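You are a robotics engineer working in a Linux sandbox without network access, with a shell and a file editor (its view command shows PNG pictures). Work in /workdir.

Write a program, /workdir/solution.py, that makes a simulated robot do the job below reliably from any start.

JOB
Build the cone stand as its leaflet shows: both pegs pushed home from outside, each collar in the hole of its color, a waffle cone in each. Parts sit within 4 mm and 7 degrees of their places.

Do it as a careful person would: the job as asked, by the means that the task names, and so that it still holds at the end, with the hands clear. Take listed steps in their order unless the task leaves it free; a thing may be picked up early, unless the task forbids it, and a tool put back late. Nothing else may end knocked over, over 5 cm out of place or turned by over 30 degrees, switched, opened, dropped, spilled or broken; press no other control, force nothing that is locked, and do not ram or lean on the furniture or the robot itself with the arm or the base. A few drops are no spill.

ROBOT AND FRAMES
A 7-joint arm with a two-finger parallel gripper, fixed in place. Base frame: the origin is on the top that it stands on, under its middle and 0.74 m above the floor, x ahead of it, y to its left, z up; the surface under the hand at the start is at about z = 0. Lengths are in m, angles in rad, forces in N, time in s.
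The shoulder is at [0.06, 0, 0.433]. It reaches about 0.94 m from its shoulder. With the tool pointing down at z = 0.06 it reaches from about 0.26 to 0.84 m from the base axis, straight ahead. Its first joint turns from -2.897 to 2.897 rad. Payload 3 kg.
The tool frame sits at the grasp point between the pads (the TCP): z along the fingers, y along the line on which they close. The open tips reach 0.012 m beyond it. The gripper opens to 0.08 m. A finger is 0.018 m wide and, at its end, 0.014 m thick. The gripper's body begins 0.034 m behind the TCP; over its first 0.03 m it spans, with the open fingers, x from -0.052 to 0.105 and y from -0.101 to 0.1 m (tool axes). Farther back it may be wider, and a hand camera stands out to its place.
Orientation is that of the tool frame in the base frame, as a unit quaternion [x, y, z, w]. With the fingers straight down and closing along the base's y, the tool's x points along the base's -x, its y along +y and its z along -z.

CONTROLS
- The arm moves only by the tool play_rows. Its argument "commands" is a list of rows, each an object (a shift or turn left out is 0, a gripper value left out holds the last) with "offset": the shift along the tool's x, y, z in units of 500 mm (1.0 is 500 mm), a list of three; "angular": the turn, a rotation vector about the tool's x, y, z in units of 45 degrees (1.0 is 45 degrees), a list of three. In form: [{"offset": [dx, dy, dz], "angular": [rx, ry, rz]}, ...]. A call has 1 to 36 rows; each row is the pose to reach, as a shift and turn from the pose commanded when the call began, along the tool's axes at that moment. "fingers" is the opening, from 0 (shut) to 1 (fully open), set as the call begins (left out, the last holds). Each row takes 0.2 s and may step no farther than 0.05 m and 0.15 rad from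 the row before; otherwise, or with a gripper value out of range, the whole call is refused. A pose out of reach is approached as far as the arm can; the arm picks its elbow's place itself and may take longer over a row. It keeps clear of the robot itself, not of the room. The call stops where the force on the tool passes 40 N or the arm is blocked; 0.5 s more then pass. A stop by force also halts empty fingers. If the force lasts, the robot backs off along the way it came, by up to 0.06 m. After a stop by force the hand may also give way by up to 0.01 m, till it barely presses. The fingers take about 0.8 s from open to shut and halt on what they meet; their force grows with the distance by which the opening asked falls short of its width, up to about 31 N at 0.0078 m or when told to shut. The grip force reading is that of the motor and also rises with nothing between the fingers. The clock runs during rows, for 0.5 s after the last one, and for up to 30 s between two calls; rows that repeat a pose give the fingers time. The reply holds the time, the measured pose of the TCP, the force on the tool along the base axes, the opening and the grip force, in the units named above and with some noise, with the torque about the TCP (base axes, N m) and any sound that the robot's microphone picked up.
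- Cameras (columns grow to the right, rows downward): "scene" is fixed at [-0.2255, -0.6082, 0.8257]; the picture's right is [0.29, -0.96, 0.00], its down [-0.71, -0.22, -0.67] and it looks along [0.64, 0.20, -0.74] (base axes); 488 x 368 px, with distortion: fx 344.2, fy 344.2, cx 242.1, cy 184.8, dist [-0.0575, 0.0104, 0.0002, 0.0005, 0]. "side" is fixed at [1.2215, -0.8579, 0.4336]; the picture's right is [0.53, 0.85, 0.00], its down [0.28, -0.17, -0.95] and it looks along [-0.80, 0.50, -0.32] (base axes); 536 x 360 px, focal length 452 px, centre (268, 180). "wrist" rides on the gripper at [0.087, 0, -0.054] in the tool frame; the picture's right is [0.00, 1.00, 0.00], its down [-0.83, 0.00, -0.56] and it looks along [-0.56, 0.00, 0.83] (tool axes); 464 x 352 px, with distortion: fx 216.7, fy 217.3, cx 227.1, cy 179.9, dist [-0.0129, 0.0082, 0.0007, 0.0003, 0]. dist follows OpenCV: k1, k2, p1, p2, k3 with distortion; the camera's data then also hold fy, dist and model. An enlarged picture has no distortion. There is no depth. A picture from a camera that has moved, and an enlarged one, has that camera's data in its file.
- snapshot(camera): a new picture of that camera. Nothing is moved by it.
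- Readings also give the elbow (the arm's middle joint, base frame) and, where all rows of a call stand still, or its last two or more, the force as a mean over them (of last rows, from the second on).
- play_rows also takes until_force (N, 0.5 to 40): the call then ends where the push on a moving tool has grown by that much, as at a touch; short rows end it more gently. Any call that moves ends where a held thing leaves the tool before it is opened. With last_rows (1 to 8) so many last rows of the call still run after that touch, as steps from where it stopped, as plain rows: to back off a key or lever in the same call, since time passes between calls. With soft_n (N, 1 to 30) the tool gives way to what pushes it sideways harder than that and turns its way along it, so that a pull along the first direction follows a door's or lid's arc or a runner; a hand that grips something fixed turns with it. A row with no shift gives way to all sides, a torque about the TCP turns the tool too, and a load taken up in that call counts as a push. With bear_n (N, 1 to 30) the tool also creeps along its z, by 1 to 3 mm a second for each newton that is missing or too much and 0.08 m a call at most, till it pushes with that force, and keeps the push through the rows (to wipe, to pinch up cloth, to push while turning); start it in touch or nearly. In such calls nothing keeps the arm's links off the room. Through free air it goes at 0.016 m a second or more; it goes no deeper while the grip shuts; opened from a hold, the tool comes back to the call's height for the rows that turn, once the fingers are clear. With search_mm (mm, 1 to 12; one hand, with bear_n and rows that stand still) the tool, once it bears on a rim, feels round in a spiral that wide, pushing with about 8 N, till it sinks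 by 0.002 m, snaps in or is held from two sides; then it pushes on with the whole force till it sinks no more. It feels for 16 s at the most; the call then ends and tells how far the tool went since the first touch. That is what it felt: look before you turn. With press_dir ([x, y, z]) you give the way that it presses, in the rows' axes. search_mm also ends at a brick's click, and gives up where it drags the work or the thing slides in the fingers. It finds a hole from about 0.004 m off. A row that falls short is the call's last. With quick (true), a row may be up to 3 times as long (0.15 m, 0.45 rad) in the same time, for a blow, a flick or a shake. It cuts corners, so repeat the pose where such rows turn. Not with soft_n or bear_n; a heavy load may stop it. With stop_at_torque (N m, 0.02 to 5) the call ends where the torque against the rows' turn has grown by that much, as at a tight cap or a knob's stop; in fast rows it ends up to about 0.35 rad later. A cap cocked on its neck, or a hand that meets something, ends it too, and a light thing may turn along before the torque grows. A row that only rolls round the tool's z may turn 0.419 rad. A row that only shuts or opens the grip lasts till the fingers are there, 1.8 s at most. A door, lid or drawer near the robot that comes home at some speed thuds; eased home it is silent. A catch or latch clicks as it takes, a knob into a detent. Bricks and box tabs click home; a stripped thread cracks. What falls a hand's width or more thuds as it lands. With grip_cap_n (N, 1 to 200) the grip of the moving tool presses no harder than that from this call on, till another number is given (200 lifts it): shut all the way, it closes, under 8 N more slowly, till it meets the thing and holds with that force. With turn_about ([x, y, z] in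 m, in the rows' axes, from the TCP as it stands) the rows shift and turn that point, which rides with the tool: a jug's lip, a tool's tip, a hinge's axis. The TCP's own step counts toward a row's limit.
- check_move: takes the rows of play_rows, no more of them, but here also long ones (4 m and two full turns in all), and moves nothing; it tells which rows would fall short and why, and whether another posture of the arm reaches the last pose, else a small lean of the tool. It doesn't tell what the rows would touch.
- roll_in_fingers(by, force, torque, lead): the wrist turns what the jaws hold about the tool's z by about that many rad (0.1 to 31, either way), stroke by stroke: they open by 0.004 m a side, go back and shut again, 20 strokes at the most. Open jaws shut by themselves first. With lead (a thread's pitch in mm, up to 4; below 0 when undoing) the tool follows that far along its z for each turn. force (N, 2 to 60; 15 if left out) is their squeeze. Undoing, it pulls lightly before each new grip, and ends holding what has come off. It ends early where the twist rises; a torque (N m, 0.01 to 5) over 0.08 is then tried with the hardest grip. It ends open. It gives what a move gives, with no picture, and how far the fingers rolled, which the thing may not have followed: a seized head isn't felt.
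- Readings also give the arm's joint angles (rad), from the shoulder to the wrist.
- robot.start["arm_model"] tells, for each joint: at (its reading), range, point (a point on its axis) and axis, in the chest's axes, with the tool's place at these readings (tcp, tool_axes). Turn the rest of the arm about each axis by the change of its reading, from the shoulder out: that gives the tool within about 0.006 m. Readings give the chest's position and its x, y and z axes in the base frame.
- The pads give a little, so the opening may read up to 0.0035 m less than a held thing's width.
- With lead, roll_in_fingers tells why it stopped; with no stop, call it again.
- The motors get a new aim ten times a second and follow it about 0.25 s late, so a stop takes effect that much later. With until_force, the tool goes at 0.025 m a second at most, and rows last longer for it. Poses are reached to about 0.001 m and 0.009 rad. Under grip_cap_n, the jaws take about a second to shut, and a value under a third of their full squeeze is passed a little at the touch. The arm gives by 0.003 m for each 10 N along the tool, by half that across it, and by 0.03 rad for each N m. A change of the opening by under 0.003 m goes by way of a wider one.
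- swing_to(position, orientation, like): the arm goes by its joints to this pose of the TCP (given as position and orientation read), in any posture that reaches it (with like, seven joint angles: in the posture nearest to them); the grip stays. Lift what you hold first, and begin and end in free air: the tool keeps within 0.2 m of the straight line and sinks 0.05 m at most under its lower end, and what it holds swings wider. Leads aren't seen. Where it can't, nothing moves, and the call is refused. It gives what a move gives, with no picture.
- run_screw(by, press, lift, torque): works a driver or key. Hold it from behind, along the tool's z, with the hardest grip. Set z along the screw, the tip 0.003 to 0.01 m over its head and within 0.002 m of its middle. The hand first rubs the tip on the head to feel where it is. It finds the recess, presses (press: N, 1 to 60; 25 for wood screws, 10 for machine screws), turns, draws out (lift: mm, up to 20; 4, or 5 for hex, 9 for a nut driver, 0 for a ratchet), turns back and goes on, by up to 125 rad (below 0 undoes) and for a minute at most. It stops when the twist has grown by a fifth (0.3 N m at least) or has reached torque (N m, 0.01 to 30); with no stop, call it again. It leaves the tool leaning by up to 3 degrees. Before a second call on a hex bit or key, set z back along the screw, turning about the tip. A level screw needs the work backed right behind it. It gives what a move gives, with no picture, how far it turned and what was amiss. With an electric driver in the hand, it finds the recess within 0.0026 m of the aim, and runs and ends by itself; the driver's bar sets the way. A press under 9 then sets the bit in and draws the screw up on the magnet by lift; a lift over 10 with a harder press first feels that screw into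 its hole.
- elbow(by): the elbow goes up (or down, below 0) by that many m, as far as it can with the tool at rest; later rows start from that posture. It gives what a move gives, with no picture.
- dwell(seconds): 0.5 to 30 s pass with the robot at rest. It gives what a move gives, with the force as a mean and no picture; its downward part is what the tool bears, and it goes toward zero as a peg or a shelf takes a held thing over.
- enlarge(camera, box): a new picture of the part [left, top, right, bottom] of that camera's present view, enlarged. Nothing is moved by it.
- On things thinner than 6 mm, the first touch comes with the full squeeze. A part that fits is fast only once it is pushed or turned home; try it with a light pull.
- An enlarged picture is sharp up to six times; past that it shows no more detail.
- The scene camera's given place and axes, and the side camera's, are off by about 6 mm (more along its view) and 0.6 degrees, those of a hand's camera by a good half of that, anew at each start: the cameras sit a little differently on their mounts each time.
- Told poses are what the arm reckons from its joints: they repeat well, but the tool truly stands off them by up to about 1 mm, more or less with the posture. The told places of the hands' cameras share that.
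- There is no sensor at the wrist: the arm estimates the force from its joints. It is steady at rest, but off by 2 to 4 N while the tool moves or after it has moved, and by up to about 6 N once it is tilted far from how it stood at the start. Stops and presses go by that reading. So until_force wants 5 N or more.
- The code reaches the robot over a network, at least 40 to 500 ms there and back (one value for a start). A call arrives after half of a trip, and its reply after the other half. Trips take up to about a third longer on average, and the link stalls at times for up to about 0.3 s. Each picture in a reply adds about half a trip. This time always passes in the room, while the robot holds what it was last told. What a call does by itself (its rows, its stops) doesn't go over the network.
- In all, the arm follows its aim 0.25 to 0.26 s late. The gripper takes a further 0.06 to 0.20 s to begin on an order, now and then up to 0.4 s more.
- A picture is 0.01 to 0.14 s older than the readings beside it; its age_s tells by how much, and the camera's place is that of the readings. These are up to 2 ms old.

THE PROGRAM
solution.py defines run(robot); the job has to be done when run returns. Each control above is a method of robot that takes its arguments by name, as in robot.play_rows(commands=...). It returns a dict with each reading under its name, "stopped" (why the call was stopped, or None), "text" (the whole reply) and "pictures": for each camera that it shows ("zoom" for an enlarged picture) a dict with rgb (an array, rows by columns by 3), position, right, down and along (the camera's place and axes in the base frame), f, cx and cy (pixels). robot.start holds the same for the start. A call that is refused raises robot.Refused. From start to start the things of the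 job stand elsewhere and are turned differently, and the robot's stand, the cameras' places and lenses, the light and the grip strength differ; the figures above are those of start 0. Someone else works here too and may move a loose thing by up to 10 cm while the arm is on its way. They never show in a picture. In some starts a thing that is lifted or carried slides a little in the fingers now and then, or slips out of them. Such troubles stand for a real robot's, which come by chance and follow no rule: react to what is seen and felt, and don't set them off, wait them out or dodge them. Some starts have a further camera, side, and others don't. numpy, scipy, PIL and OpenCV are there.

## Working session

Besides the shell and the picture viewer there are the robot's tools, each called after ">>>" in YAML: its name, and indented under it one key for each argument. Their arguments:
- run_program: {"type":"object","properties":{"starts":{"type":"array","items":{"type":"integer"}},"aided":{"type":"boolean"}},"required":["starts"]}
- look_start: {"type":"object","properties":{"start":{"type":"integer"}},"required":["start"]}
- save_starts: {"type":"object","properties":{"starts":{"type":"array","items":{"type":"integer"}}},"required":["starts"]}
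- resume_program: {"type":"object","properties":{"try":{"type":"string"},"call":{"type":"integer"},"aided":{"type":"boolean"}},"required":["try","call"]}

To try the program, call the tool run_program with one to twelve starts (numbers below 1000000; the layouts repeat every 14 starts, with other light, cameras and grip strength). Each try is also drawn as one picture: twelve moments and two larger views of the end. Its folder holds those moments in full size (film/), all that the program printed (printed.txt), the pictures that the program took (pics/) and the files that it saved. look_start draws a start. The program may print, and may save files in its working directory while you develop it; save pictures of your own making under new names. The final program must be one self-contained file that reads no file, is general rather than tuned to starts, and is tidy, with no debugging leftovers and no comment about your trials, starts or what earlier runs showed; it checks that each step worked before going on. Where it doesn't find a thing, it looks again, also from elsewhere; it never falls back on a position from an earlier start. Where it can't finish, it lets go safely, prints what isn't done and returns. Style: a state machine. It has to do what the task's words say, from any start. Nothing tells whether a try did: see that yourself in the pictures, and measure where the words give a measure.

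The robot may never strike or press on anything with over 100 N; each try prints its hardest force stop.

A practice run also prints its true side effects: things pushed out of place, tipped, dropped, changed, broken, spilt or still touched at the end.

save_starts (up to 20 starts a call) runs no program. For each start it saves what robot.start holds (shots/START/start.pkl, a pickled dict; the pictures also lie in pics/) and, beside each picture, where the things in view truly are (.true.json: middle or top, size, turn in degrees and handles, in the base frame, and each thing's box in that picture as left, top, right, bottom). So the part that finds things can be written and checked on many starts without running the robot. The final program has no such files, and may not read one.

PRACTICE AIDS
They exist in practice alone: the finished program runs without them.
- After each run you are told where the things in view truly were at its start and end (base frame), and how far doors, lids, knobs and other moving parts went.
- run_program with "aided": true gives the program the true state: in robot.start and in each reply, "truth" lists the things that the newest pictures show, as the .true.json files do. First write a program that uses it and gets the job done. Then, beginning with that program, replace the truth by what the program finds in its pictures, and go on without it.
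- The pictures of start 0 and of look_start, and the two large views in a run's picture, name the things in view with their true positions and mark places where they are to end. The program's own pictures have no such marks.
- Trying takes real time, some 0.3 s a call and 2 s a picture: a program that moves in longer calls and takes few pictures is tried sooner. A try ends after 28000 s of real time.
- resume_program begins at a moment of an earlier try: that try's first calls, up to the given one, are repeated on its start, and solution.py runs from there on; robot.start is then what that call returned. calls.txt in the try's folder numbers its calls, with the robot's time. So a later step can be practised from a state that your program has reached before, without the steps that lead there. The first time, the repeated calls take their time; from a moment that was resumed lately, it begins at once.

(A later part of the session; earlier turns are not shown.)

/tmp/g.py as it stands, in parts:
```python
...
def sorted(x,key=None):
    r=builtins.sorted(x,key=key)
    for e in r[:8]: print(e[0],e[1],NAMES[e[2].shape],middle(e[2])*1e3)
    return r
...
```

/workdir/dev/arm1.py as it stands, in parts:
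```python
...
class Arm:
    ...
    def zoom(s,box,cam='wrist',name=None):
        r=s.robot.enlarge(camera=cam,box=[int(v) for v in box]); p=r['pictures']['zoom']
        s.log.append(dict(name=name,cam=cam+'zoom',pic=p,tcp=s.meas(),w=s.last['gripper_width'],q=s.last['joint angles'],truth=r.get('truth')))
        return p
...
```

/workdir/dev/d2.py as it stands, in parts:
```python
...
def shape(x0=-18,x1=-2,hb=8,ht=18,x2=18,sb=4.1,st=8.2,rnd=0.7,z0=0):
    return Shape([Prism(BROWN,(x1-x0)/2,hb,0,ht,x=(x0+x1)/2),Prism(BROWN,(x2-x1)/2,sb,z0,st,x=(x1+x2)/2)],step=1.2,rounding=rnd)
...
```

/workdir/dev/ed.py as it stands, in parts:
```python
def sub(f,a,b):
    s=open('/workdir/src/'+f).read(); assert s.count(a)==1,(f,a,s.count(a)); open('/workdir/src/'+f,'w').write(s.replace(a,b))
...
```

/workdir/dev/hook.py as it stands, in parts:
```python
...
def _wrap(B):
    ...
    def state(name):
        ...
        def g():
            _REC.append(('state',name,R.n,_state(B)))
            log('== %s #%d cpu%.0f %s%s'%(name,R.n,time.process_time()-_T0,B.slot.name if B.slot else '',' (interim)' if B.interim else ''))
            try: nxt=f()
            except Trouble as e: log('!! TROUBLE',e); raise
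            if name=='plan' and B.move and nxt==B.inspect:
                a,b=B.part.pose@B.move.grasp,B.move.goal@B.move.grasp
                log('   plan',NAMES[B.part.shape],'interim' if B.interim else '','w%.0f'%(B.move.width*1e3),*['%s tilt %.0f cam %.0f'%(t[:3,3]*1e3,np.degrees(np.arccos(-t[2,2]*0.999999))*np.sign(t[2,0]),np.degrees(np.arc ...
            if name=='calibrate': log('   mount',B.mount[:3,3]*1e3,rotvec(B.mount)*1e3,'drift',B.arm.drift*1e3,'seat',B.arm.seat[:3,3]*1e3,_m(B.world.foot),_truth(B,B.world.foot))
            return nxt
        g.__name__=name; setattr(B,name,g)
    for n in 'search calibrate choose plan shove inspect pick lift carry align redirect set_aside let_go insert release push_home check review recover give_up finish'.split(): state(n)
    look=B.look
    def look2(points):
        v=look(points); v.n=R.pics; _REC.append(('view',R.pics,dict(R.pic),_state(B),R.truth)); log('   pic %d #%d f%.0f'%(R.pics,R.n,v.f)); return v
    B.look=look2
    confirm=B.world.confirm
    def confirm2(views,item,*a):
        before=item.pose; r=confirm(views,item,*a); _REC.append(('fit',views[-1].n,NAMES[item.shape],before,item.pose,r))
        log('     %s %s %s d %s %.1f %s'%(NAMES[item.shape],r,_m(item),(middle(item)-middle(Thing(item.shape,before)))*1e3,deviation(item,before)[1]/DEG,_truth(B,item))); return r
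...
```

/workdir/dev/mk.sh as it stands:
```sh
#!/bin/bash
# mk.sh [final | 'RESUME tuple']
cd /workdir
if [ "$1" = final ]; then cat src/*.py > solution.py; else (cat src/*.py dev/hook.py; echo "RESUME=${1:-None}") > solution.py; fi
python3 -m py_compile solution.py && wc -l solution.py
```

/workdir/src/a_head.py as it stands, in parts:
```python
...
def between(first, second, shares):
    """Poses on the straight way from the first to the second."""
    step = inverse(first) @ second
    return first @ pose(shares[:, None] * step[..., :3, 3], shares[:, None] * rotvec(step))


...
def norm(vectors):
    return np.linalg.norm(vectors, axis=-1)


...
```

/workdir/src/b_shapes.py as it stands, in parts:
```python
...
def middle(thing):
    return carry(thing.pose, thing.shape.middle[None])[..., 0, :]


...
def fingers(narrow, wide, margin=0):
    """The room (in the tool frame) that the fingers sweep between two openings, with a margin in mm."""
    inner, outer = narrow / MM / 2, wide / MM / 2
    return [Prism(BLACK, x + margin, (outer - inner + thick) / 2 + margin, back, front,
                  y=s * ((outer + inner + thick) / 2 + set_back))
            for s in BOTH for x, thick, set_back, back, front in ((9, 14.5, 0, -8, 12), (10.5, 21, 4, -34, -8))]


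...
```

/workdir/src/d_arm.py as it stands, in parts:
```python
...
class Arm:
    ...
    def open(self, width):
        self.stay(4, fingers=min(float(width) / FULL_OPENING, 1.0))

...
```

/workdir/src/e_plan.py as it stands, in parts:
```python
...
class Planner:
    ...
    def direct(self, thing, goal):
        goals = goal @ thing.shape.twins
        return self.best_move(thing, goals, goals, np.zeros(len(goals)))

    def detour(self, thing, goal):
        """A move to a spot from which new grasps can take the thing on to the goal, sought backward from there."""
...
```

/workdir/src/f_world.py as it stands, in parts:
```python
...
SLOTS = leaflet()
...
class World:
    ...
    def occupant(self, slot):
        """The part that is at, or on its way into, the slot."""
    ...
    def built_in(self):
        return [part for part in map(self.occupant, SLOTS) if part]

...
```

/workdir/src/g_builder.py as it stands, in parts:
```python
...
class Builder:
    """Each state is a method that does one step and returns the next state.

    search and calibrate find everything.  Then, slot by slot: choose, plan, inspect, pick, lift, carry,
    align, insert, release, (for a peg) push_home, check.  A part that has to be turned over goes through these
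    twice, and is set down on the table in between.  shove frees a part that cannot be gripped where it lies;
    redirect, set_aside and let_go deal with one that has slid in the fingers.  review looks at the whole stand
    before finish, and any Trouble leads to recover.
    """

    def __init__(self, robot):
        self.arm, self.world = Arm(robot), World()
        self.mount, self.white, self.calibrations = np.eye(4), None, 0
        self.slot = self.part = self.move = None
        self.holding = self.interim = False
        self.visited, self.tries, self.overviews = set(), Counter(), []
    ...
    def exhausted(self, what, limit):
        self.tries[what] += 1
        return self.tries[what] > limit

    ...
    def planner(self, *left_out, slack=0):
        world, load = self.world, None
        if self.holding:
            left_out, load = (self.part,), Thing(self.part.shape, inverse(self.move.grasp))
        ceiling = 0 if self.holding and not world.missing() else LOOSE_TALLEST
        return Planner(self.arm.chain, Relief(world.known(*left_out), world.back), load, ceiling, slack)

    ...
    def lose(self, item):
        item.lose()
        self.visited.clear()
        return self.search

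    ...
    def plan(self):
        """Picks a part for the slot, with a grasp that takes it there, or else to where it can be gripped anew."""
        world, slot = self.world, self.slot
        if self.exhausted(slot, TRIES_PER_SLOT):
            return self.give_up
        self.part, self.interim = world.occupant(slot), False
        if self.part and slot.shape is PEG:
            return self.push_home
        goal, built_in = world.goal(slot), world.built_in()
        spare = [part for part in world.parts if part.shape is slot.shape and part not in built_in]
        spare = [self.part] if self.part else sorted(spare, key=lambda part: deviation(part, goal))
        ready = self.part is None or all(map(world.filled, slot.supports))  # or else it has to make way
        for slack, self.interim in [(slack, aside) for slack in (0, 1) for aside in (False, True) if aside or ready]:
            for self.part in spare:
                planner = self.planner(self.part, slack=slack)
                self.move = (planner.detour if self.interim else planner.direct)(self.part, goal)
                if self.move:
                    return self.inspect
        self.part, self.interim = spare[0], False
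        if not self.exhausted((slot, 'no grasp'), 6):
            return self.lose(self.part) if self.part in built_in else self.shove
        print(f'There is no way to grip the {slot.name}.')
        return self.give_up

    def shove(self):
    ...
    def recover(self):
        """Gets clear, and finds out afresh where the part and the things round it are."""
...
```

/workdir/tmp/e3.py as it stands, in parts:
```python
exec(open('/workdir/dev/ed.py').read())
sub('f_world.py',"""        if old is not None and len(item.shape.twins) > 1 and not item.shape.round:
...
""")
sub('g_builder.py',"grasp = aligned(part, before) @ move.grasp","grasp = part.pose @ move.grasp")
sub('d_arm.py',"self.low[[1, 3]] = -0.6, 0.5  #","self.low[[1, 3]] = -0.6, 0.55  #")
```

View /workdir/tmp/a.png

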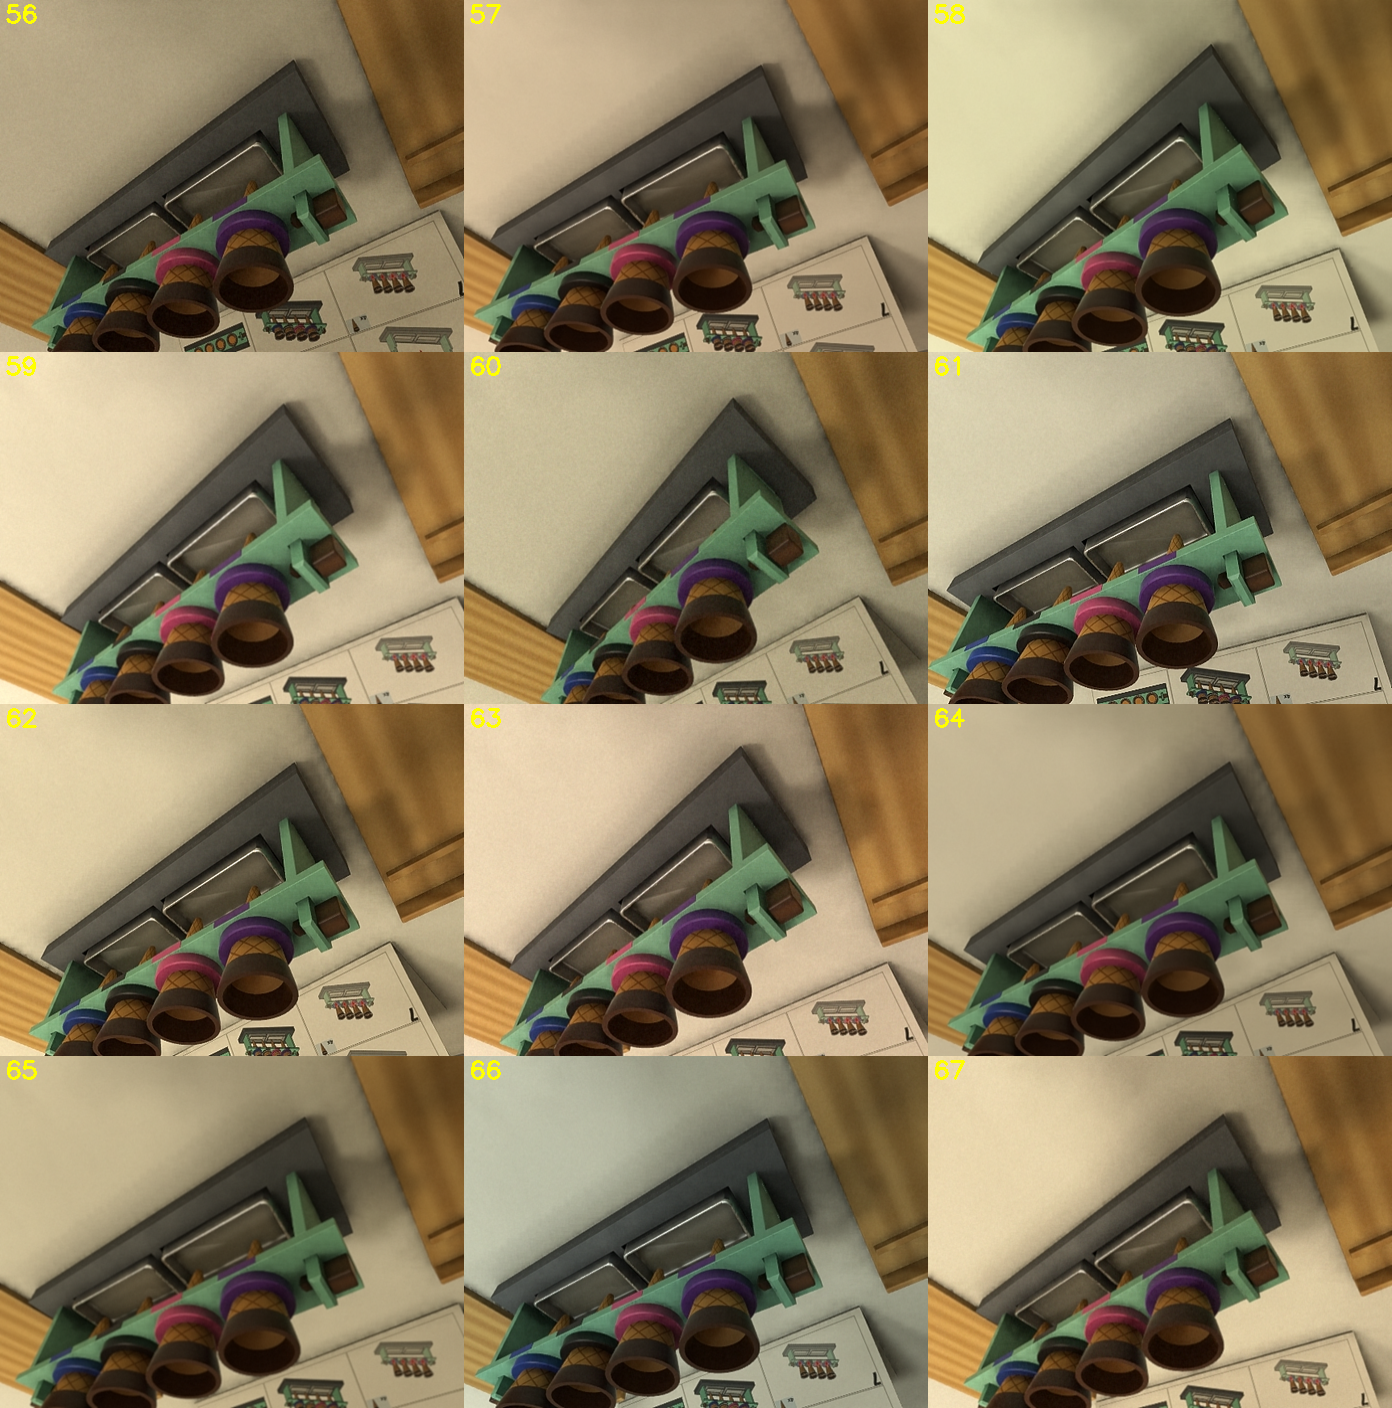

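>>> run_program:
  starts: [68,69,70,71,72,73,74,75,76,77,78,79]
  aided: false

```text
start 68: the program ran to its end; ended at 1358 s after 542 calls; force stops 0; side effects: none; picture: runs/037_start68/film.png
truly, at the start (base frame, m): slate foot middle [0.452, -0.332, 0.012], turned -9.0 degrees; drip dish middle [0.094, -0.322, 0.021], turned -2.0 degrees; upright middle [0.057, -0.231, 0.076], turned -2.0 degrees; locking peg middle [0.051, -0.481, 0.019], turned -2.0 degrees; drip dish middle [0.092, -0.407, 0.021], turned -2.0 degrees; upright middle [0.112, -0.233, 0.076], turned -2.0 degrees; locking peg middle [0.117, -0.483, 0.019], turned 178.0 degrees; cone rack middle [0.219, -0.347, 0.022], turned 88.0 degrees; cone collar middle [0.704, -0.467, 0.019], turned 0.0 degrees; waffle cone middle [0.798, -0.467, 0.07], turned 0.0 degrees; cone collar middle [0.704, -0.383, 0.019], turned 0.0 degrees; waffle cone middle [0.798, -0.383, 0.07], turned 0.0 degrees; cone collar middle [0.704, -0.299, 0.019], turned 0.0 degrees; waffle cone middle [0.798, -0.299, 0.07], turned 0.0 degrees; cone collar middle [0.704, -0.215, 0.019], turned 0.0 degrees; waffle cone middle [0.798, -0.215, 0.07], turned 0.0 degrees
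truly, at the end (base frame, m): slate foot middle [0.45, -0.332, 0.012], turned -9.0 degrees; drip dish middle [0.387, -0.323, 0.027], turned -9.0 degrees; upright middle [0.588, -0.353, 0.071], turned -9.0 degrees; locking peg middle [0.59, -0.353, 0.123], turned 171.0 degrees; drip dish middle [0.511, -0.341, 0.027], turned 172.0 degrees; upright middle [0.312, -0.31, 0.071], turned -9.0 degrees; locking peg middle [0.308, -0.31, 0.123], turned -9.0 degrees; cone rack middle [0.45, -0.331, 0.11], turned -9.0 degrees; cone collar middle [0.42, -0.327, 0.115], turned -37.0 degrees; waffle cone middle [0.543, -0.347, 0.103], turned 98.0 degrees; cone collar middle [0.543, -0.347, 0.115], turned -10.0 degrees; waffle cone middle [0.42, -0.327, 0.103], turned 79.0 degrees; cone collar middle [0.358, -0.318, 0.115], turned -15.0 degrees; waffle cone middle [0.358, -0.318, 0.103], turned 116.0 degrees; cone collar middle [0.481, -0.337, 0.115], turned -106.0 degrees; waffle cone middle [0.481, -0.337, 0.103], turned 179.0 degrees
The cone stand is built.

start 69: the program ran to its end; ended at 1360 s after 533 calls; force stops 0; side effects: none; picture: runs/037_start69/film.png
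truly, at the start (base frame, m): slate foot middle [0.459, -0.332, 0.012], turned -6.0 degrees; drip dish middle [0.095, -0.307, 0.021], turned -4.0 degrees; upright middle [0.061, -0.215, 0.076], turned -4.0 degrees; locking peg middle [0.047, -0.464, 0.019], turned -4.0 degrees; drip dish middle [0.09, -0.392, 0.021], turned -4.0 degrees; upright middle [0.116, -0.218, 0.076], turned -4.0 degrees; locking peg middle [0.113, -0.469, 0.019], turned 176.0 degrees; cone rack middle [0.219, -0.336, 0.022], turned 86.0 degrees; cone collar middle [0.704, -0.467, 0.019], turned 0.0 degrees; waffle cone middle [0.798, -0.467, 0.07], turned 0.0 degrees; cone collar middle [0.704, -0.383, 0.019], turned 0.0 degrees; waffle cone middle [0.798, -0.383, 0.07], turned 0.0 degrees; cone collar middle [0.704, -0.299, 0.019], turned 0.0 degrees; waffle cone middle [0.798, -0.299, 0.07], turned 0.0 degrees; cone collar middle [0.704, -0.215, 0.019], turned 0.0 degrees; waffle cone middle [0.798, -0.215, 0.07], turned 0.0 degrees
truly, at the end (base frame, m): slate foot middle [0.459, -0.332, 0.012], turned -6.0 degrees; drip dish middle [0.396, -0.325, 0.027], turned -6.0 degrees; upright middle [0.598, -0.346, 0.071], turned -6.0 degrees; locking peg middle [0.6, -0.346, 0.123], turned 174.0 degrees; drip dish middle [0.521, -0.339, 0.027], turned 174.0 degrees; upright middle [0.32, -0.317, 0.071], turned -6.0 degrees; locking peg middle [0.318, -0.317, 0.123], turned -6.0 degrees; cone rack middle [0.459, -0.332, 0.11], turned -6.0 degrees; cone collar middle [0.428, -0.328, 0.115], turned 141.0 degrees; waffle cone middle [0.551, -0.341, 0.103], turned 104.0 degrees; cone collar middle [0.551, -0.341, 0.115], turned -13.0 degrees; waffle cone middle [0.428, -0.328, 0.103],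 turned 107.0 degrees; cone collar middle [0.366, -0.323, 0.115], turned 3.0 degrees; waffle cone middle [0.366, -0.323, 0.103], turned 126.0 degrees; cone collar middle [0.49, -0.335, 0.115], turned 38.0 degrees; waffle cone middle [0.49, -0.335, 0.103], turned -177.0 degrees
pick: the way is not free (stopped in row 14: the force on the tool changed by as much as was asked; the commanded pose now lies on the row's line, as far along as the tool got)
The cone stand is built.

start 70: the program ran to its end; ended at 1297 s after 511 calls; force stops 0; side effects: none; picture: runs/037_start70/film.png
truly, at the start (base frame, m): slate foot middle [0.467, -0.29, 0.012], turned 0.0 degrees; drip dish middle [0.097, -0.322, 0.021], turned 0.0 degrees; upright middle [0.057, -0.232, 0.076], turned 0.0 degrees; locking peg middle [0.059, -0.482, 0.019], turned 0.0 degrees; drip dish middle [0.097, -0.407, 0.021], turned 0.0 degrees; upright middle [0.112, -0.232, 0.076], turned 0.0 degrees; locking peg middle [0.125, -0.482, 0.019], turned 180.0 degrees; cone rack middle [0.222, -0.343, 0.022], turned 90.0 degrees; cone collar middle [0.704, -0.467, 0.019], turned 0.0 degrees; waffle cone middle [0.798, -0.467, 0.07], turned 0.0 degrees; cone collar middle [0.704, -0.383, 0.019], turned 0.0 degrees; waffle cone middle [0.798, -0.383, 0.07], turned 0.0 degrees; cone collar middle [0.704, -0.299, 0.019], turned 0.0 degrees; waffle cone middle [0.798, -0.299, 0.07], turned 0.0 degrees; cone collar middle [0.704, -0.215, 0.019], turned 0.0 degrees; waffle cone middle [0.798, -0.215, 0.07], turned 0.0 degrees
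truly, at the end (base frame, m): slate foot middle [0.467, -0.29, 0.012], turned 0.0 degrees; drip dish middle [0.405, -0.29, 0.027], turned 0.0 degrees; upright middle [0.607, -0.289, 0.071], turned 0.0 degrees; locking peg middle [0.609, -0.289, 0.123], turned -180.0 degrees; drip dish middle [0.53, -0.289, 0.027], turned 180.0 degrees; upright middle [0.328, -0.29, 0.071], turned 0.0 degrees; locking peg middle [0.325, -0.29, 0.123], turned 0.0 degrees; cone rack middle [0.467, -0.29, 0.11], turned 0.0 degrees; cone collar middle [0.436, -0.29, 0.115], turned -6.0 degrees; waffle cone middle [0.561, -0.29, 0.103], turned 99.0 degrees; cone collar middle [0.561, -0.29, 0.115], turned 6.0 degrees; waffle cone middle [0.499, -0.29, 0.103], turned 108.0 degrees; cone collar middle [0.375, -0.29, 0.115], turned -18.0 degrees; waffle cone middle [0.375, -0.29, 0.103], turned 113.0 degrees; cone collar middle [0.499, -0.29, 0.115], turned 16.0 degrees; waffle cone middle [0.436, -0.29, 0.103], turned -145.0 degrees
The cone stand is built.

start 71: the program ran to its end; ended at 1693 s after 548 calls; force stops 0; side effects: none; picture: runs/037_start71/film.png
truly, at the start (base frame, m): slate foot middle [0.412, -0.293, 0.012], turned -5.0 degrees; drip dish middle [0.044, -0.325, 0.021], turned 3.0 degrees; upright middle [-0.001, -0.237, 0.076], turned 3.0 degrees; locking peg middle [0.015, -0.487, 0.019], turned 3.0 degrees; drip dish middle [0.049, -0.41, 0.021], turned 3.0 degrees; upright middle [0.054, -0.234, 0.076], turned 3.0 degrees; locking peg middle [0.081, -0.483, 0.019], turned -177.0 degrees; cone rack middle [0.17, -0.338, 0.022], turned 93.0 degrees; cone collar middle [0.654, -0.467, 0.019], turned 0.0 degrees; waffle cone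 middle [0.748, -0.467, 0.07], turned 0.0 degrees; cone collar middle [0.654, -0.383, 0.019], turned 0.0 degrees; waffle cone middle [0.748, -0.383, 0.07], turned 0.0 degrees; cone collar middle [0.654, -0.299, 0.019], turned 0.0 degrees; waffle cone middle [0.748, -0.299, 0.07], turned 0.0 degrees; cone collar middle [0.654, -0.215, 0.019], turned 0.0 degrees; waffle cone middle [0.748, -0.215, 0.07], turned 0.0 degrees
truly, at the end (base frame, m): slate foot middle [0.412, -0.293, 0.012], turned -5.0 degrees; drip dish middle [0.351, -0.288, 0.027], turned -5.0 degrees; upright middle [0.552, -0.304, 0.071], turned -5.0 degrees; locking peg middle [0.554, -0.305, 0.123], turned 175.0 degrees; drip dish middle [0.473, -0.298, 0.027], turned 175.0 degrees; upright middle [0.273, -0.281, 0.071], turned -5.0 degrees; locking peg middle [0.27, -0.28, 0.123], turned -5.0 degrees; cone rack middle [0.412, -0.292, 0.11], turned -5.0 degrees; cone collar middle [0.38, -0.29, 0.115], turned 151.0 degrees; waffle cone middle [0.443, -0.294, 0.103], turned 123.0 degrees; cone collar middle [0.504, -0.3, 0.115], turned 18.0 degrees; waffle cone middle [0.38, -0.29, 0.103], turned 95.0 degrees; cone collar middle [0.318, -0.285, 0.115], turned -159.0 degrees; waffle cone middle [0.504, -0.3, 0.103], turned 165.0 degrees; cone collar middle [0.443, -0.294, 0.115], turned 13.0 degrees; waffle cone middle [0.318, -0.285, 0.103], turned -177.0 degrees
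insert: the left upright did not go in
pick: the way is not free (stopped in row 14: the force on the tool changed by as much as was asked; the commanded pose now lies on the row's line, as far along as the tool got)
carry: the arm was stopped (stopped in row 13: the held thing left the tool; the commanded pose is now the measured one)
The cone stand is built.

start 72: the program ran to its end; ended at 2756 s after 856 calls; force stops 0; side effects: none; picture: runs/037_start72/film.png
truly, at the start (base frame, m): slate foot middle [0.404, -0.312, 0.012], turned 4.0 degrees; drip dish middle [0.053, -0.318, 0.021], turned 0.0 degrees; upright middle [0.013, -0.228, 0.076], turned 0.0 degrees; locking peg middle [0.014, -0.478, 0.019], turned 0.0 degrees; drip dish middle [0.052, -0.403, 0.021], turned 0.0 degrees; upright middle [0.068, -0.228, 0.076], turned 0.0 degrees; locking peg middle [0.08, -0.478, 0.019], turned 180.0 degrees; cone rack middle [0.178, -0.339, 0.022], turned 90.0 degrees; cone collar middle [0.654, -0.467, 0.019], turned 0.0 degrees; waffle cone middle [0.748, -0.467, 0.07], turned 0.0 degrees; cone collar middle [0.654, -0.383, 0.019], turned 0.0 degrees; waffle cone middle [0.748, -0.383, 0.07], turned 0.0 degrees; cone collar middle [0.654, -0.299, 0.019], turned 0.0 degrees; waffle cone middle [0.748, -0.299, 0.07], turned 0.0 degrees; cone collar middle [0.654, -0.215, 0.019], turned 0.0 degrees; waffle cone middle [0.748, -0.215, 0.07], turned 0.0 degrees
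truly, at the end (base frame, m): slate foot middle [0.404, -0.312, 0.012], turned 4.0 degrees; drip dish middle [0.341, -0.316, 0.027], turned 4.0 degrees; upright middle [0.544, -0.302, 0.071], turned 4.0 degrees; locking peg middle [0.546, -0.301, 0.123], turned -176.0 degrees; drip dish middle [0.465, -0.307, 0.027], turned -175.0 degrees; upright middle [0.265, -0.323, 0.071], turned 4.0 degrees; locking peg middle [0.262, -0.324, 0.123], turned 5.0 degrees; cone rack middle [0.404, -0.313, 0.11], turned 4.0 degrees; cone collar middle [0.374, -0.316, 0.115], turned -38.0 degrees; waffle cone middle [0.497, -0.307, 0.103], turned -104.0 degrees; cone collar middle [0.497, -0.307, 0.115], turned -48.0 degrees; waffle cone middle [0.374, -0.316, 0.103], turned -65.0 degrees; cone collar middle [0.312, -0.321, 0.115], turned 27.0 degrees; waffle cone middle [0.312, -0.321, 0.103], turned 38.0 degrees; cone collar middle [0.434, -0.311, 0.115], turned 93.0 degrees; waffle cone middle [0.434, -0.311, 0.103], turned 156.0 degrees
carry: the arm was stopped (stopped in row 29: the held thing left the tool; the commanded pose is now the measured one)
carry: the arm was stopped (stopped in row 14: the held thing left the tool; the commanded pose is now the measured one)
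align: the part is not in the hand as it should be
The cone stand is built.

start 73: the program ran to its end; ended at 1300 s after 539 calls; force stops 0; side effects: none; picture: runs/037_start73/film.png
truly, at the start (base frame, m): slate foot middle [0.461, -0.31, 0.012], turned 6.0 degrees; drip dish middle [0.093, -0.315, 0.021], turned 2.0 degrees; upright middle [0.051, -0.226, 0.076], turned 2.0 degrees; locking peg middle [0.059, -0.476, 0.019], turned 2.0 degrees; drip dish middle [0.095, -0.4, 0.021], turned 2.0 degrees; upright middle [0.106, -0.225, 0.076], turned 2.0 degrees; locking peg middle [0.125, -0.474, 0.019], turned -178.0 degrees; cone rack middle [0.218, -0.332, 0.022], turned 92.0 degrees; cone collar middle [0.706, -0.462, 0.019], turned 0.0 degrees; waffle cone middle [0.8, -0.463, 0.07], turned 0.0 degrees; cone collar middle [0.706, -0.378, 0.019], turned 0.0 degrees; waffle cone middle [0.8, -0.379, 0.07], turned 0.0 degrees; cone collar middle [0.707, -0.294, 0.019], turned 0.0 degrees; waffle cone middle [0.801, -0.295, 0.07], turned 0.0 degrees; cone collar middle [0.708, -0.21, 0.019], turned 0.0 degrees; waffle cone middle [0.802, -0.211, 0.07], turned 0.0 degrees
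truly, at the end (base frame, m): slate foot middle [0.461, -0.31, 0.012], turned 6.0 degrees; drip dish middle [0.399, -0.316, 0.027], turned 6.0 degrees; upright middle [0.6, -0.295, 0.071], turned 6.0 degrees; locking peg middle [0.603, -0.294, 0.123], turned -174.0 degrees; drip dish middle [0.522, -0.303, 0.027], turned -174.0 degrees; upright middle [0.322, -0.324, 0.071], turned 6.0 degrees; locking peg middle [0.319, -0.325, 0.123], turned 6.0 degrees; cone rack middle [0.461, -0.309, 0.11], turned 6.0 degrees; cone collar middle [0.431, -0.313, 0.115], turned -15.0 degrees; waffle cone middle [0.553, -0.3, 0.103], turned 105.0 degrees; cone collar middle [0.553, -0.3, 0.115], turned 57.0 degrees; waffle cone middle [0.431, -0.313, 0.103], turned 120.0 degrees; cone collar middle [0.369, -0.32, 0.115], turned -174.0 degrees; waffle cone middle [0.369, -0.32, 0.103], turned 100.0 degrees; cone collar middle [0.492, -0.306, 0.115], turned 28.0 degrees; waffle cone middle [0.492, -0.306, 0.103], turned -148.0 degrees
The cone stand is built.

start 74: the program ran to its end; ended at 1211 s after 485 calls; force stops 0; side effects: none; picture: runs/037_start74/film.png
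truly, at the start (base frame, m): slate foot middle [0.408, -0.298, 0.012], turned 11.0 degrees; drip dish middle [0.047, -0.303, 0.021], turned 0.0 degrees; upright middle [0.007, -0.213, 0.076], turned 0.0 degrees; locking peg middle [0.008, -0.463, 0.019], turned 0.0 degrees; drip dish middle [0.046, -0.388, 0.021], turned 0.0 degrees; upright middle [0.062, -0.213, 0.076], turned 0.0 degrees; locking peg middle [0.074, -0.463, 0.019], turned 180.0 degrees; cone rack middle [0.172, -0.324, 0.022], turned 90.0 degrees; cone collar middle [0.654, -0.467, 0.019], turned 0.0 degrees; waffle cone middle [0.748, -0.467, 0.07], turned 0.0 degrees; cone collar middle [0.654, -0.383, 0.019], turned 0.0 degrees; waffle cone middle [0.748, -0.383, 0.07], turned 0.0 degrees; cone collar middle [0.654, -0.299, 0.019], turned 0.0 degrees; waffle cone middle [0.748, -0.299, 0.07], turned 0.0 degrees; cone collar middle [0.654, -0.215, 0.019], turned 0.0 degrees; waffle cone middle [0.748, -0.215, 0.07], turned 0.0 degrees
truly, at the end (base frame, m): slate foot middle [0.408, -0.298, 0.012], turned 11.0 degrees; drip dish middle [0.347, -0.31, 0.027], turned 11.0 degrees; upright middle [0.546, -0.272, 0.071], turned 11.0 degrees; locking peg middle [0.548, -0.271, 0.123], turned -171.0 degrees; drip dish middle [0.47, -0.286, 0.027], turned -169.0 degrees; upright middle [0.271, -0.325, 0.071], turned 11.0 degrees; locking peg middle [0.269, -0.325, 0.123], turned 12.0 degrees; cone rack middle [0.409, -0.299, 0.11], turned 11.0 degrees; cone collar middle [0.378, -0.306, 0.115], turned 32.0 degrees; waffle cone middle [0.501, -0.282, 0.103], turned -179.0 degrees; cone collar middle [0.5, -0.282, 0.115], turned 5.0 degrees; waffle cone middle [0.378, -0.306, 0.103], turned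 111.0 degrees; cone collar middle [0.317, -0.316, 0.115], turned -31.0 degrees; waffle cone middle [0.317, -0.316, 0.103], turned 122.0 degrees; cone collar middle [0.44, -0.294, 0.115], turned 117.0 degrees; waffle cone middle [0.44, -0.294, 0.103], turned -119.0 degrees
The cone stand is built.

start 75: the program ran to its end; ended at 1307 s after 521 calls; force stops 0; side effects: none; picture: runs/037_start75/film.png
truly, at the start (base frame, m): slate foot middle [0.449, -0.309, 0.012], turned -6.0 degrees; drip dish middle [0.097, -0.322, 0.021], turned 0.0 degrees; upright middle [0.057, -0.232, 0.076], turned 0.0 degrees; locking peg middle [0.059, -0.482, 0.019], turned 0.0 degrees; drip dish middle [0.097, -0.407, 0.021], turned 0.0 degrees; upright middle [0.112, -0.232, 0.076], turned 0.0 degrees; locking peg middle [0.125, -0.482, 0.019], turned 180.0 degrees; cone rack middle [0.222, -0.343, 0.022], turned 90.0 degrees; cone collar middle [0.704, -0.467, 0.019], turned 0.0 degrees; waffle cone middle [0.798, -0.467, 0.07], turned 0.0 degrees; cone collar middle [0.704, -0.383, 0.019], turned 0.0 degrees; waffle cone middle [0.798, -0.383, 0.07], turned 0.0 degrees; cone collar middle [0.704, -0.299, 0.019], turned 0.0 degrees; waffle cone middle [0.798, -0.299, 0.07], turned 0.0 degrees; cone collar middle [0.704, -0.215, 0.019], turned 0.0 degrees; waffle cone middle [0.798, -0.215, 0.07], turned 0.0 degrees
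truly, at the end (base frame, m): slate foot middle [0.449, -0.309, 0.012], turned -6.0 degrees; drip dish middle [0.388, -0.301, 0.027], turned -6.0 degrees; upright middle [0.588, -0.323, 0.071], turned -6.0 degrees; locking peg middle [0.591, -0.323, 0.123], turned 175.0 degrees; drip dish middle [0.51, -0.316, 0.027], turned 173.0 degrees; upright middle [0.31, -0.294, 0.071], turned -6.0 degrees; locking peg middle [0.307, -0.293, 0.123], turned -6.0 degrees; cone rack middle [0.449, -0.309, 0.11], turned -6.0 degrees; cone collar middle [0.419, -0.305, 0.115], turned -9.0 degrees; waffle cone middle [0.542, -0.32, 0.103], turned 64.0 degrees; cone collar middle [0.542, -0.32, 0.115], turned -12.0 degrees; waffle cone middle [0.419, -0.305, 0.103], turned 109.0 degrees; cone collar middle [0.356, -0.3, 0.115], turned 21.0 degrees; waffle cone middle [0.356, -0.3, 0.103], turned 119.0 degrees; cone collar middle [0.48, -0.313, 0.115], turned 105.0 degrees; waffle cone middle [0.48, -0.313, 0.103], turned -176.0 degrees
The cone stand is built.

start 76: the program ran to its end; ended at 1342 s after 524 calls; force stops 0; side effects: none; picture: runs/037_start76/film.png
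truly, at the start (base frame, m): slate foot middle [0.448, -0.295, 0.012], turned -1.0 degrees; drip dish middle [0.097, -0.322, 0.021], turned 0.0 degrees; upright middle [0.057, -0.232, 0.076], turned 0.0 degrees; locking peg middle [0.059, -0.482, 0.019], turned 0.0 degrees; drip dish middle [0.097, -0.407, 0.021], turned 0.0 degrees; upright middle [0.112, -0.232, 0.076], turned 0.0 degrees; locking peg middle [0.125, -0.482, 0.019], turned 180.0 degrees; cone rack middle [0.222, -0.343, 0.022], turned 90.0 degrees; cone collar middle [0.704, -0.467, 0.019], turned 0.0 degrees; waffle cone middle [0.798, -0.467, 0.07], turned 0.0 degrees; cone collar middle [0.704, -0.383, 0.019], turned 0.0 degrees; waffle cone middle [0.798, -0.383, 0.07], turned 0.0 degrees; cone collar middle [0.704, -0.299, 0.019], turned 0.0 degrees; waffle cone middle [0.798, -0.299, 0.07], turned 0.0 degrees; cone collar middle [0.704, -0.215, 0.019], turned 0.0 degrees; waffle cone middle [0.798, -0.215, 0.07], turned 0.0 degrees
truly, at the end (base frame, m): slate foot middle [0.448, -0.294, 0.012], turned -1.0 degrees; drip dish middle [0.387, -0.293, 0.027], turned -1.0 degrees; upright middle [0.588, -0.296, 0.071], turned -1.0 degrees; locking peg middle [0.591, -0.297, 0.123], turned 179.0 degrees; drip dish middle [0.51, -0.296, 0.027], turned 179.0 degrees; upright middle [0.308, -0.292, 0.071], turned -1.0 degrees; locking peg middle [0.305, -0.292, 0.123], turned -1.0 degrees; cone rack middle [0.449, -0.295, 0.11], turned -1.0 degrees; cone collar middle [0.418, -0.295, 0.115], turned 156.0 degrees; waffle cone middle [0.542, -0.297, 0.103], turned 101.0 degrees; cone collar middle [0.542, -0.297, 0.115], turned 6.0 degrees; waffle cone middle [0.48, -0.295, 0.103], turned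 129.0 degrees; cone collar middle [0.355, -0.294, 0.115], turned -31.0 degrees; waffle cone middle [0.355, -0.294, 0.103], turned 125.0 degrees; cone collar middle [0.48, -0.295, 0.115], turned 12.0 degrees; waffle cone middle [0.418, -0.295, 0.103], turned 175.0 degrees
The cone stand is built.

start 77: the program ran to its end; ended at 1822 s after 681 calls; force stops 0; side effects: none; picture: runs/037_start77/film.png
truly, at the start (base frame, m): slate foot middle [0.465, -0.334, 0.012], turned 3.0 degrees; drip dish middle [0.1, -0.304, 0.021], turned -5.0 degrees; upright middle [0.068, -0.21, 0.076], turned -5.0 degrees; locking peg middle [0.048, -0.46, 0.019], turned -5.0 degrees; drip dish middle [0.093, -0.388, 0.021], turned -5.0 degrees; upright middle [0.122, -0.215, 0.076], turned -5.0 degrees; locking peg middle [0.114, -0.465, 0.019], turned 175.0 degrees; cone rack middle [0.223, -0.335, 0.022], turned 85.0 degrees; cone collar middle [0.704, -0.467, 0.019], turned 0.0 degrees; waffle cone middle [0.798, -0.467, 0.07], turned 0.0 degrees; cone collar middle [0.704, -0.383, 0.019], turned 0.0 degrees; waffle cone middle [0.798, -0.383, 0.07], turned 0.0 degrees; cone collar middle [0.704, -0.299, 0.019], turned 0.0 degrees; waffle cone middle [0.798, -0.299, 0.07], turned 0.0 degrees; cone collar middle [0.704, -0.215, 0.019], turned 0.0 degrees; waffle cone middle [0.798, -0.215, 0.07], turned 0.0 degrees
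truly, at the end (base frame, m): slate foot middle [0.461, -0.335, 0.012], turned 3.0 degrees; drip dish middle [0.4, -0.339, 0.027], turned 4.0 degrees; upright middle [0.601, -0.327, 0.071], turned 3.0 degrees; locking peg middle [0.604, -0.328, 0.123], turned -177.0 degrees; drip dish middle [0.522, -0.333, 0.027], turned -177.0 degrees; upright middle [0.322, -0.342, 0.071], turned 3.0 degrees; locking peg middle [0.318, -0.343, 0.123], turned 1.0 degrees; cone rack middle [0.462, -0.334, 0.11], turned 3.0 degrees; cone collar middle [0.431, -0.337, 0.115], turned -19.0 degrees; waffle cone middle [0.494, -0.333, 0.103], turned 132.0 degrees; cone collar middle [0.554, -0.331, 0.115], turned 1.0 degrees; waffle cone middle [0.554, -0.331, 0.102], turned -32.0 degrees; cone collar middle [0.369, -0.339, 0.115], turned -38.0 degrees; waffle cone middle [0.369, -0.339, 0.103], turned 138.0 degrees; cone collar middle [0.494, -0.333, 0.115], turned -42.0 degrees; waffle cone middle [0.431, -0.336, 0.103], turned 62.0 degrees
pick: the fingers did not close on the part for the black collar
carry: the arm was stopped (stopped in row 21: the held thing left the tool; the commanded pose is now the measured one)
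align: the part is not in the hand as it should be
align: the part is not in the hand as it should be
insert: the cone in the blue collar did not go in
align: the part is not in the hand as it should be
The cone stand is built.

start 78: the program ran to its end; ended at 1626 s after 413 calls; force stops 0; side effects: none; picture: runs/037_start78/film.png
truly, at the start (base frame, m): slate foot middle [0.446, -0.307, 0.012], turned -3.0 degrees; drip dish middle [0.097, -0.322, 0.021], turned 0.0 degrees; upright middle [0.057, -0.232, 0.076], turned 0.0 degrees; locking peg middle [0.059, -0.482, 0.019], turned 0.0 degrees; drip dish middle [0.097, -0.407, 0.021], turned 0.0 degrees; upright middle [0.112, -0.232, 0.076], turned 0.0 degrees; locking peg middle [0.125, -0.482, 0.019], turned 180.0 degrees; cone rack middle [0.222, -0.343, 0.022], turned 90.0 degrees; cone collar middle [0.704, -0.467, 0.019], turned 0.0 degrees; waffle cone middle [0.798, -0.467, 0.07], turned 0.0 degrees; cone collar middle [0.704, -0.383, 0.019], turned 0.0 degrees; waffle cone middle [0.798, -0.383, 0.07], turned 0.0 degrees; cone collar middle [0.704, -0.299, 0.019], turned 0.0 degrees; waffle cone middle [0.798, -0.299, 0.07], turned 0.0 degrees; cone collar middle [0.704, -0.215, 0.019], turned 0.0 degrees; waffle cone middle [0.798, -0.215, 0.07], turned 0.0 degrees
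truly, at the end (base frame, m): slate foot middle [0.448, -0.307, 0.012], turned -3.0 degrees; drip dish middle [0.386, -0.303, 0.027], turned -3.0 degrees; upright middle [0.588, -0.314, 0.071], turned -3.0 degrees; locking peg middle [0.59, -0.314, 0.123], turned 177.0 degrees; drip dish middle [0.511, -0.309, 0.027], turned 177.0 degrees; upright middle [0.308, -0.3, 0.071], turned -3.0 degrees; locking peg middle [0.305, -0.299, 0.123], turned -4.0 degrees; cone rack middle [0.448, -0.306, 0.11], turned -3.0 degrees; cone collar middle [0.417, -0.305, 0.115], turned -25.0 degrees; waffle cone middle [0.798, -0.467, 0.07], turned 0.0 degrees; cone collar middle [0.704, -0.383, 0.019], turned 0.0 degrees; waffle cone middle [0.798, -0.383, 0.07], turned 0.0 degrees; cone collar middle [0.356, -0.302, 0.115], turned -89.0 degrees; waffle cone middle [0.798, -0.299, 0.07], turned 0.0 degrees; cone collar middle [0.777, -0.2, 0.019], turned 65.0 degrees; waffle cone middle [0.824, -0.22, 0.07], turned -7.0 degrees
carry: the arm was stopped (stopped in row 21: the held thing left the tool; the commanded pose is now the measured one)
pick: the fingers did not close on the part for the black collar
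There is no way to grip the black collar.
Not done: black collar, blue collar, cone in the purple collar, cone in the pink collar, cone in the black collar, cone in the blue collar

start 79: the program ran to its end; ended at 1311 s after 525 calls; force stops 0; side effects: none; picture: runs/037_start79/film.png
truly, at the start (base frame, m): slate foot middle [0.467, -0.324, 0.012], turned -5.0 degrees; drip dish middle [0.093, -0.315, 0.021], turned 0.0 degrees; upright middle [0.053, -0.225, 0.076], turned 0.0 degrees; locking peg middle [0.055, -0.475, 0.019], turned 0.0 degrees; drip dish middle [0.093, -0.4, 0.021], turned 0.0 degrees; upright middle [0.108, -0.225, 0.076], turned 0.0 degrees; locking peg middle [0.122, -0.475, 0.019], turned -180.0 degrees; cone rack middle [0.218, -0.335, 0.022], turned 90.0 degrees; cone collar middle [0.704, -0.467, 0.019], turned 0.0 degrees; waffle cone middle [0.798, -0.467, 0.07], turned 0.0 degrees; cone collar middle [0.704, -0.383, 0.019], turned 0.0 degrees; waffle cone middle [0.798, -0.383, 0.07], turned 0.0 degrees; cone collar middle [0.704, -0.299, 0.019], turned 0.0 degrees; waffle cone middle [0.798, -0.299, 0.07], turned 0.0 degrees; cone collar middle [0.704, -0.215, 0.019], turned 0.0 degrees; waffle cone middle [0.798, -0.215, 0.07], turned 0.0 degrees
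truly, at the end (base frame, m): slate foot middle [0.467, -0.324, 0.012], turned -5.0 degrees; drip dish middle [0.528, -0.329, 0.027], turned 176.0 degrees; upright middle [0.607, -0.335, 0.071], turned -4.0 degrees; locking peg middle [0.609, -0.335, 0.123], turned 176.0 degrees; drip dish middle [0.406, -0.32, 0.027], turned 175.0 degrees; upright middle [0.328, -0.313, 0.071], turned -5.0 degrees; locking peg middle [0.325, -0.313, 0.123], turned -5.0 degrees; cone rack middle [0.468, -0.325, 0.11], turned -5.0 degrees; cone collar middle [0.437, -0.322, 0.115], turned -10.0 degrees; waffle cone middle [0.561, -0.333, 0.103], turned -178.0 degrees; cone collar middle [0.561, -0.333, 0.115], turned 1.0 degrees; waffle cone middle [0.437, -0.323, 0.103], turned 110.0 degrees; cone collar middle [0.375, -0.318, 0.115], turned 18.0 degrees; waffle cone middle [0.375, -0.318, 0.103], turned 37.0 degrees; cone collar middle [0.499, -0.328, 0.115], turned 2.0 degrees; waffle cone middle [0.499, -0.328, 0.103], turned -163.0 degrees
pick: the way is not free (stopped in row 12: the force on the tool changed by as much as was asked; the commanded pose now lies on the row's line, as far along as the tool got)
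The cone stand is built.
```

```bash
cd /workdir; cp solution.py solution_037.py.keep; rm -rf src_037; cp -r src src_037; python3 - <<'EOF'
import cv2,glob,numpy as np
z=sorted(glob.glob('/workdir/runs/037_start78/pics/*zoom.png')); print(len(z))
ims=[]
for f in z[-48::4]:
    im=cv2.resize(cv2.imread(f),(400,303)); cv2.putText(im,f.split('/')[-1][:3],(5,22),0,0.8,(0,255,255),2); ims.append(im)
cv2.imwrite('/workdir/tmp/a.png',np.vstack([np.hstack(ims[i:i+4]) for i in range(0,12,4)]))
EOF
dev/mk.sh
```

```text
142
2118 solution.py
```

View /workdir/tmp/a.png

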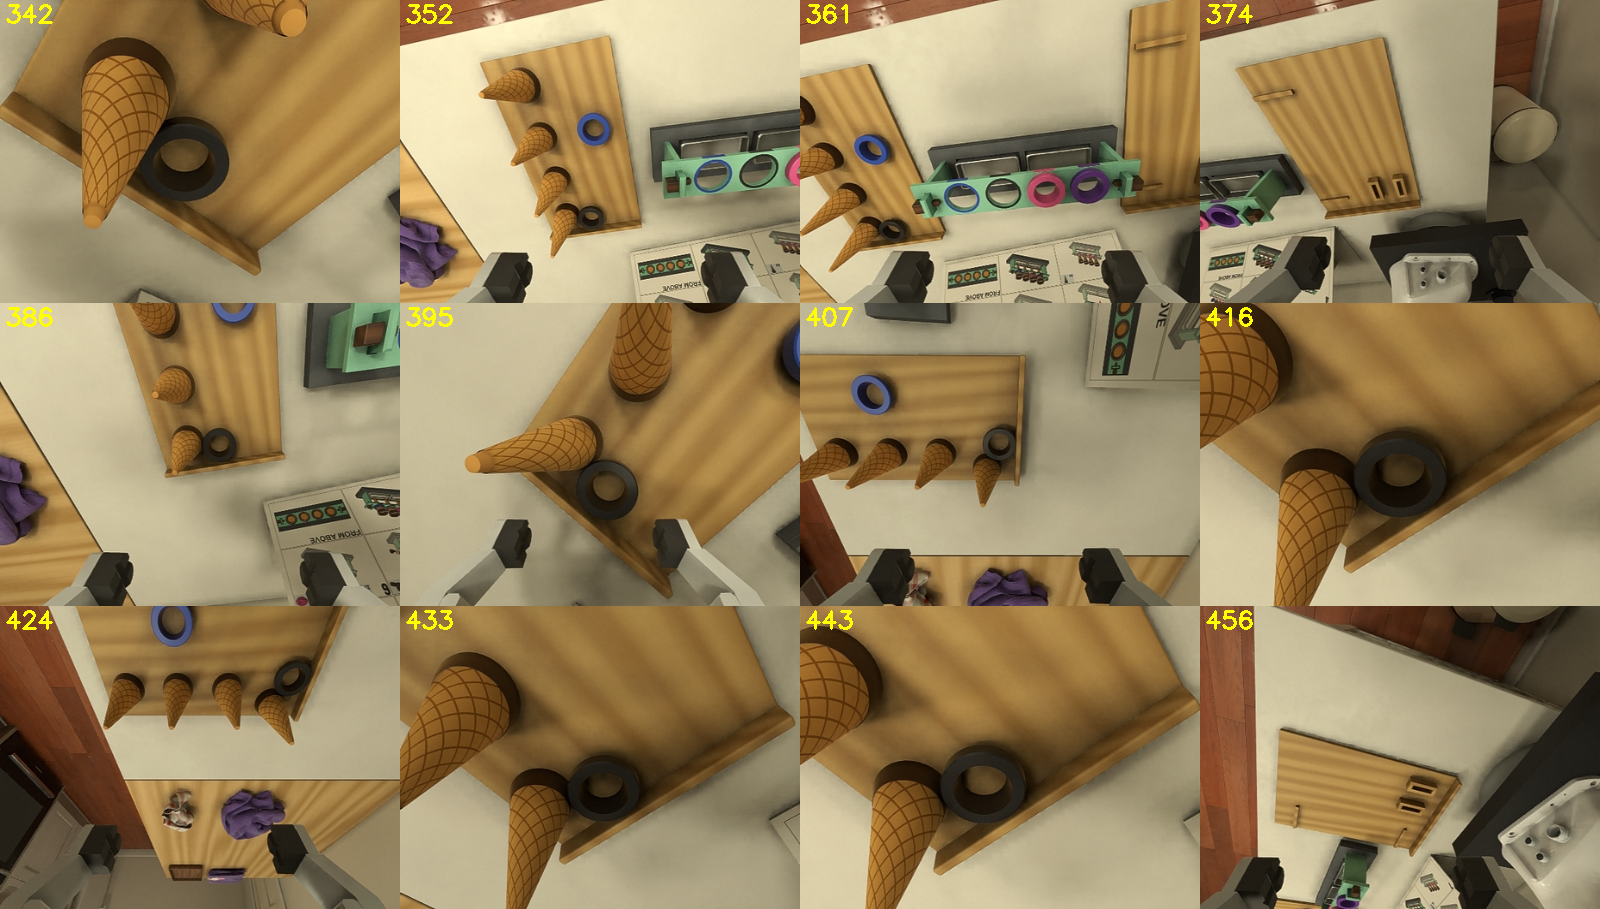

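```bash
cd /workdir; cat > tmp/e.py <<'EOF'
exec(open('/workdir/dev/ed.py').read())
sub('g_builder.py','''        if not self.exhausted((slot, 'no grasp'), 6):
            return self.lose(self.part) if self.part in built_in else self.shove
        print(f'There is no way to grip the {slot.name}.')
        return self.give_up
''','''        if not self.exhausted((slot, 'no grasp'), 8):
            return self.lose(self.part) if self.part in built_in else self.make_room
        print(f'There is no way to grip the {slot.name}.')
        return self.give_up

    def make_room(self):
        """Takes a loose neighbour away if that helps to grip the part; one that is not round only after some shoves."""
        world, part, goal = self.world, self.part, self.world.goal(self.slot)
        gaps = {other: norm((middle(other) - middle(part))[:2]) for other in world.parts
                if other not in (part, *world.built_in())
                and (other.shape.round or self.tries[self.slot, 'no grasp'] > 3)}
        near = sorted((other for other in gaps if gaps[other] < 0.08 + other.shape.radius), key=gaps.get)
        cleared = self.planner(part, *near, slack=1)
        if near and (cleared.direct(part, goal) or cleared.detour(part, goal)):
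            for slack, other in ((slack, other) for other in near for slack in (0, 1)):
                slot = next(slot for slot in SLOTS if slot.shape is other.shape and not world.occupant(slot))
                if move := self.planner(other, slack=slack).detour(other, world.goal(slot)):
                    self.part, self.move, self.interim = other, move, True
                    return self.inspect
        return self.shove
''')
sub('g_builder.py','''    twice, and is set down on the table in between.  shove frees a part that cannot be gripped where it lies;
    redirect, set_aside and let_go deal with one that has slid in the fingers.  review looks at the whole stand
    before finish, and any Trouble leads to recover.''','''    twice, and is set down on the table in between.  make_room and shove free a part that cannot be gripped where
    it lies; redirect, set_aside and let_go deal with one that has slid in the fingers.  review looks at the whole
    stand before finish, and any Trouble leads to recover.''')
EOF
python3 tmp/e.py; sed -i "s/plan shove inspect/plan make_room shove inspect/; s/if name=='plan' and B.move/if name in('plan','make_room') and B.move/" dev/hook.py; awk 'length>120' src/*.py; dev/mk.sh
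```

```text
2134 solution.py
```

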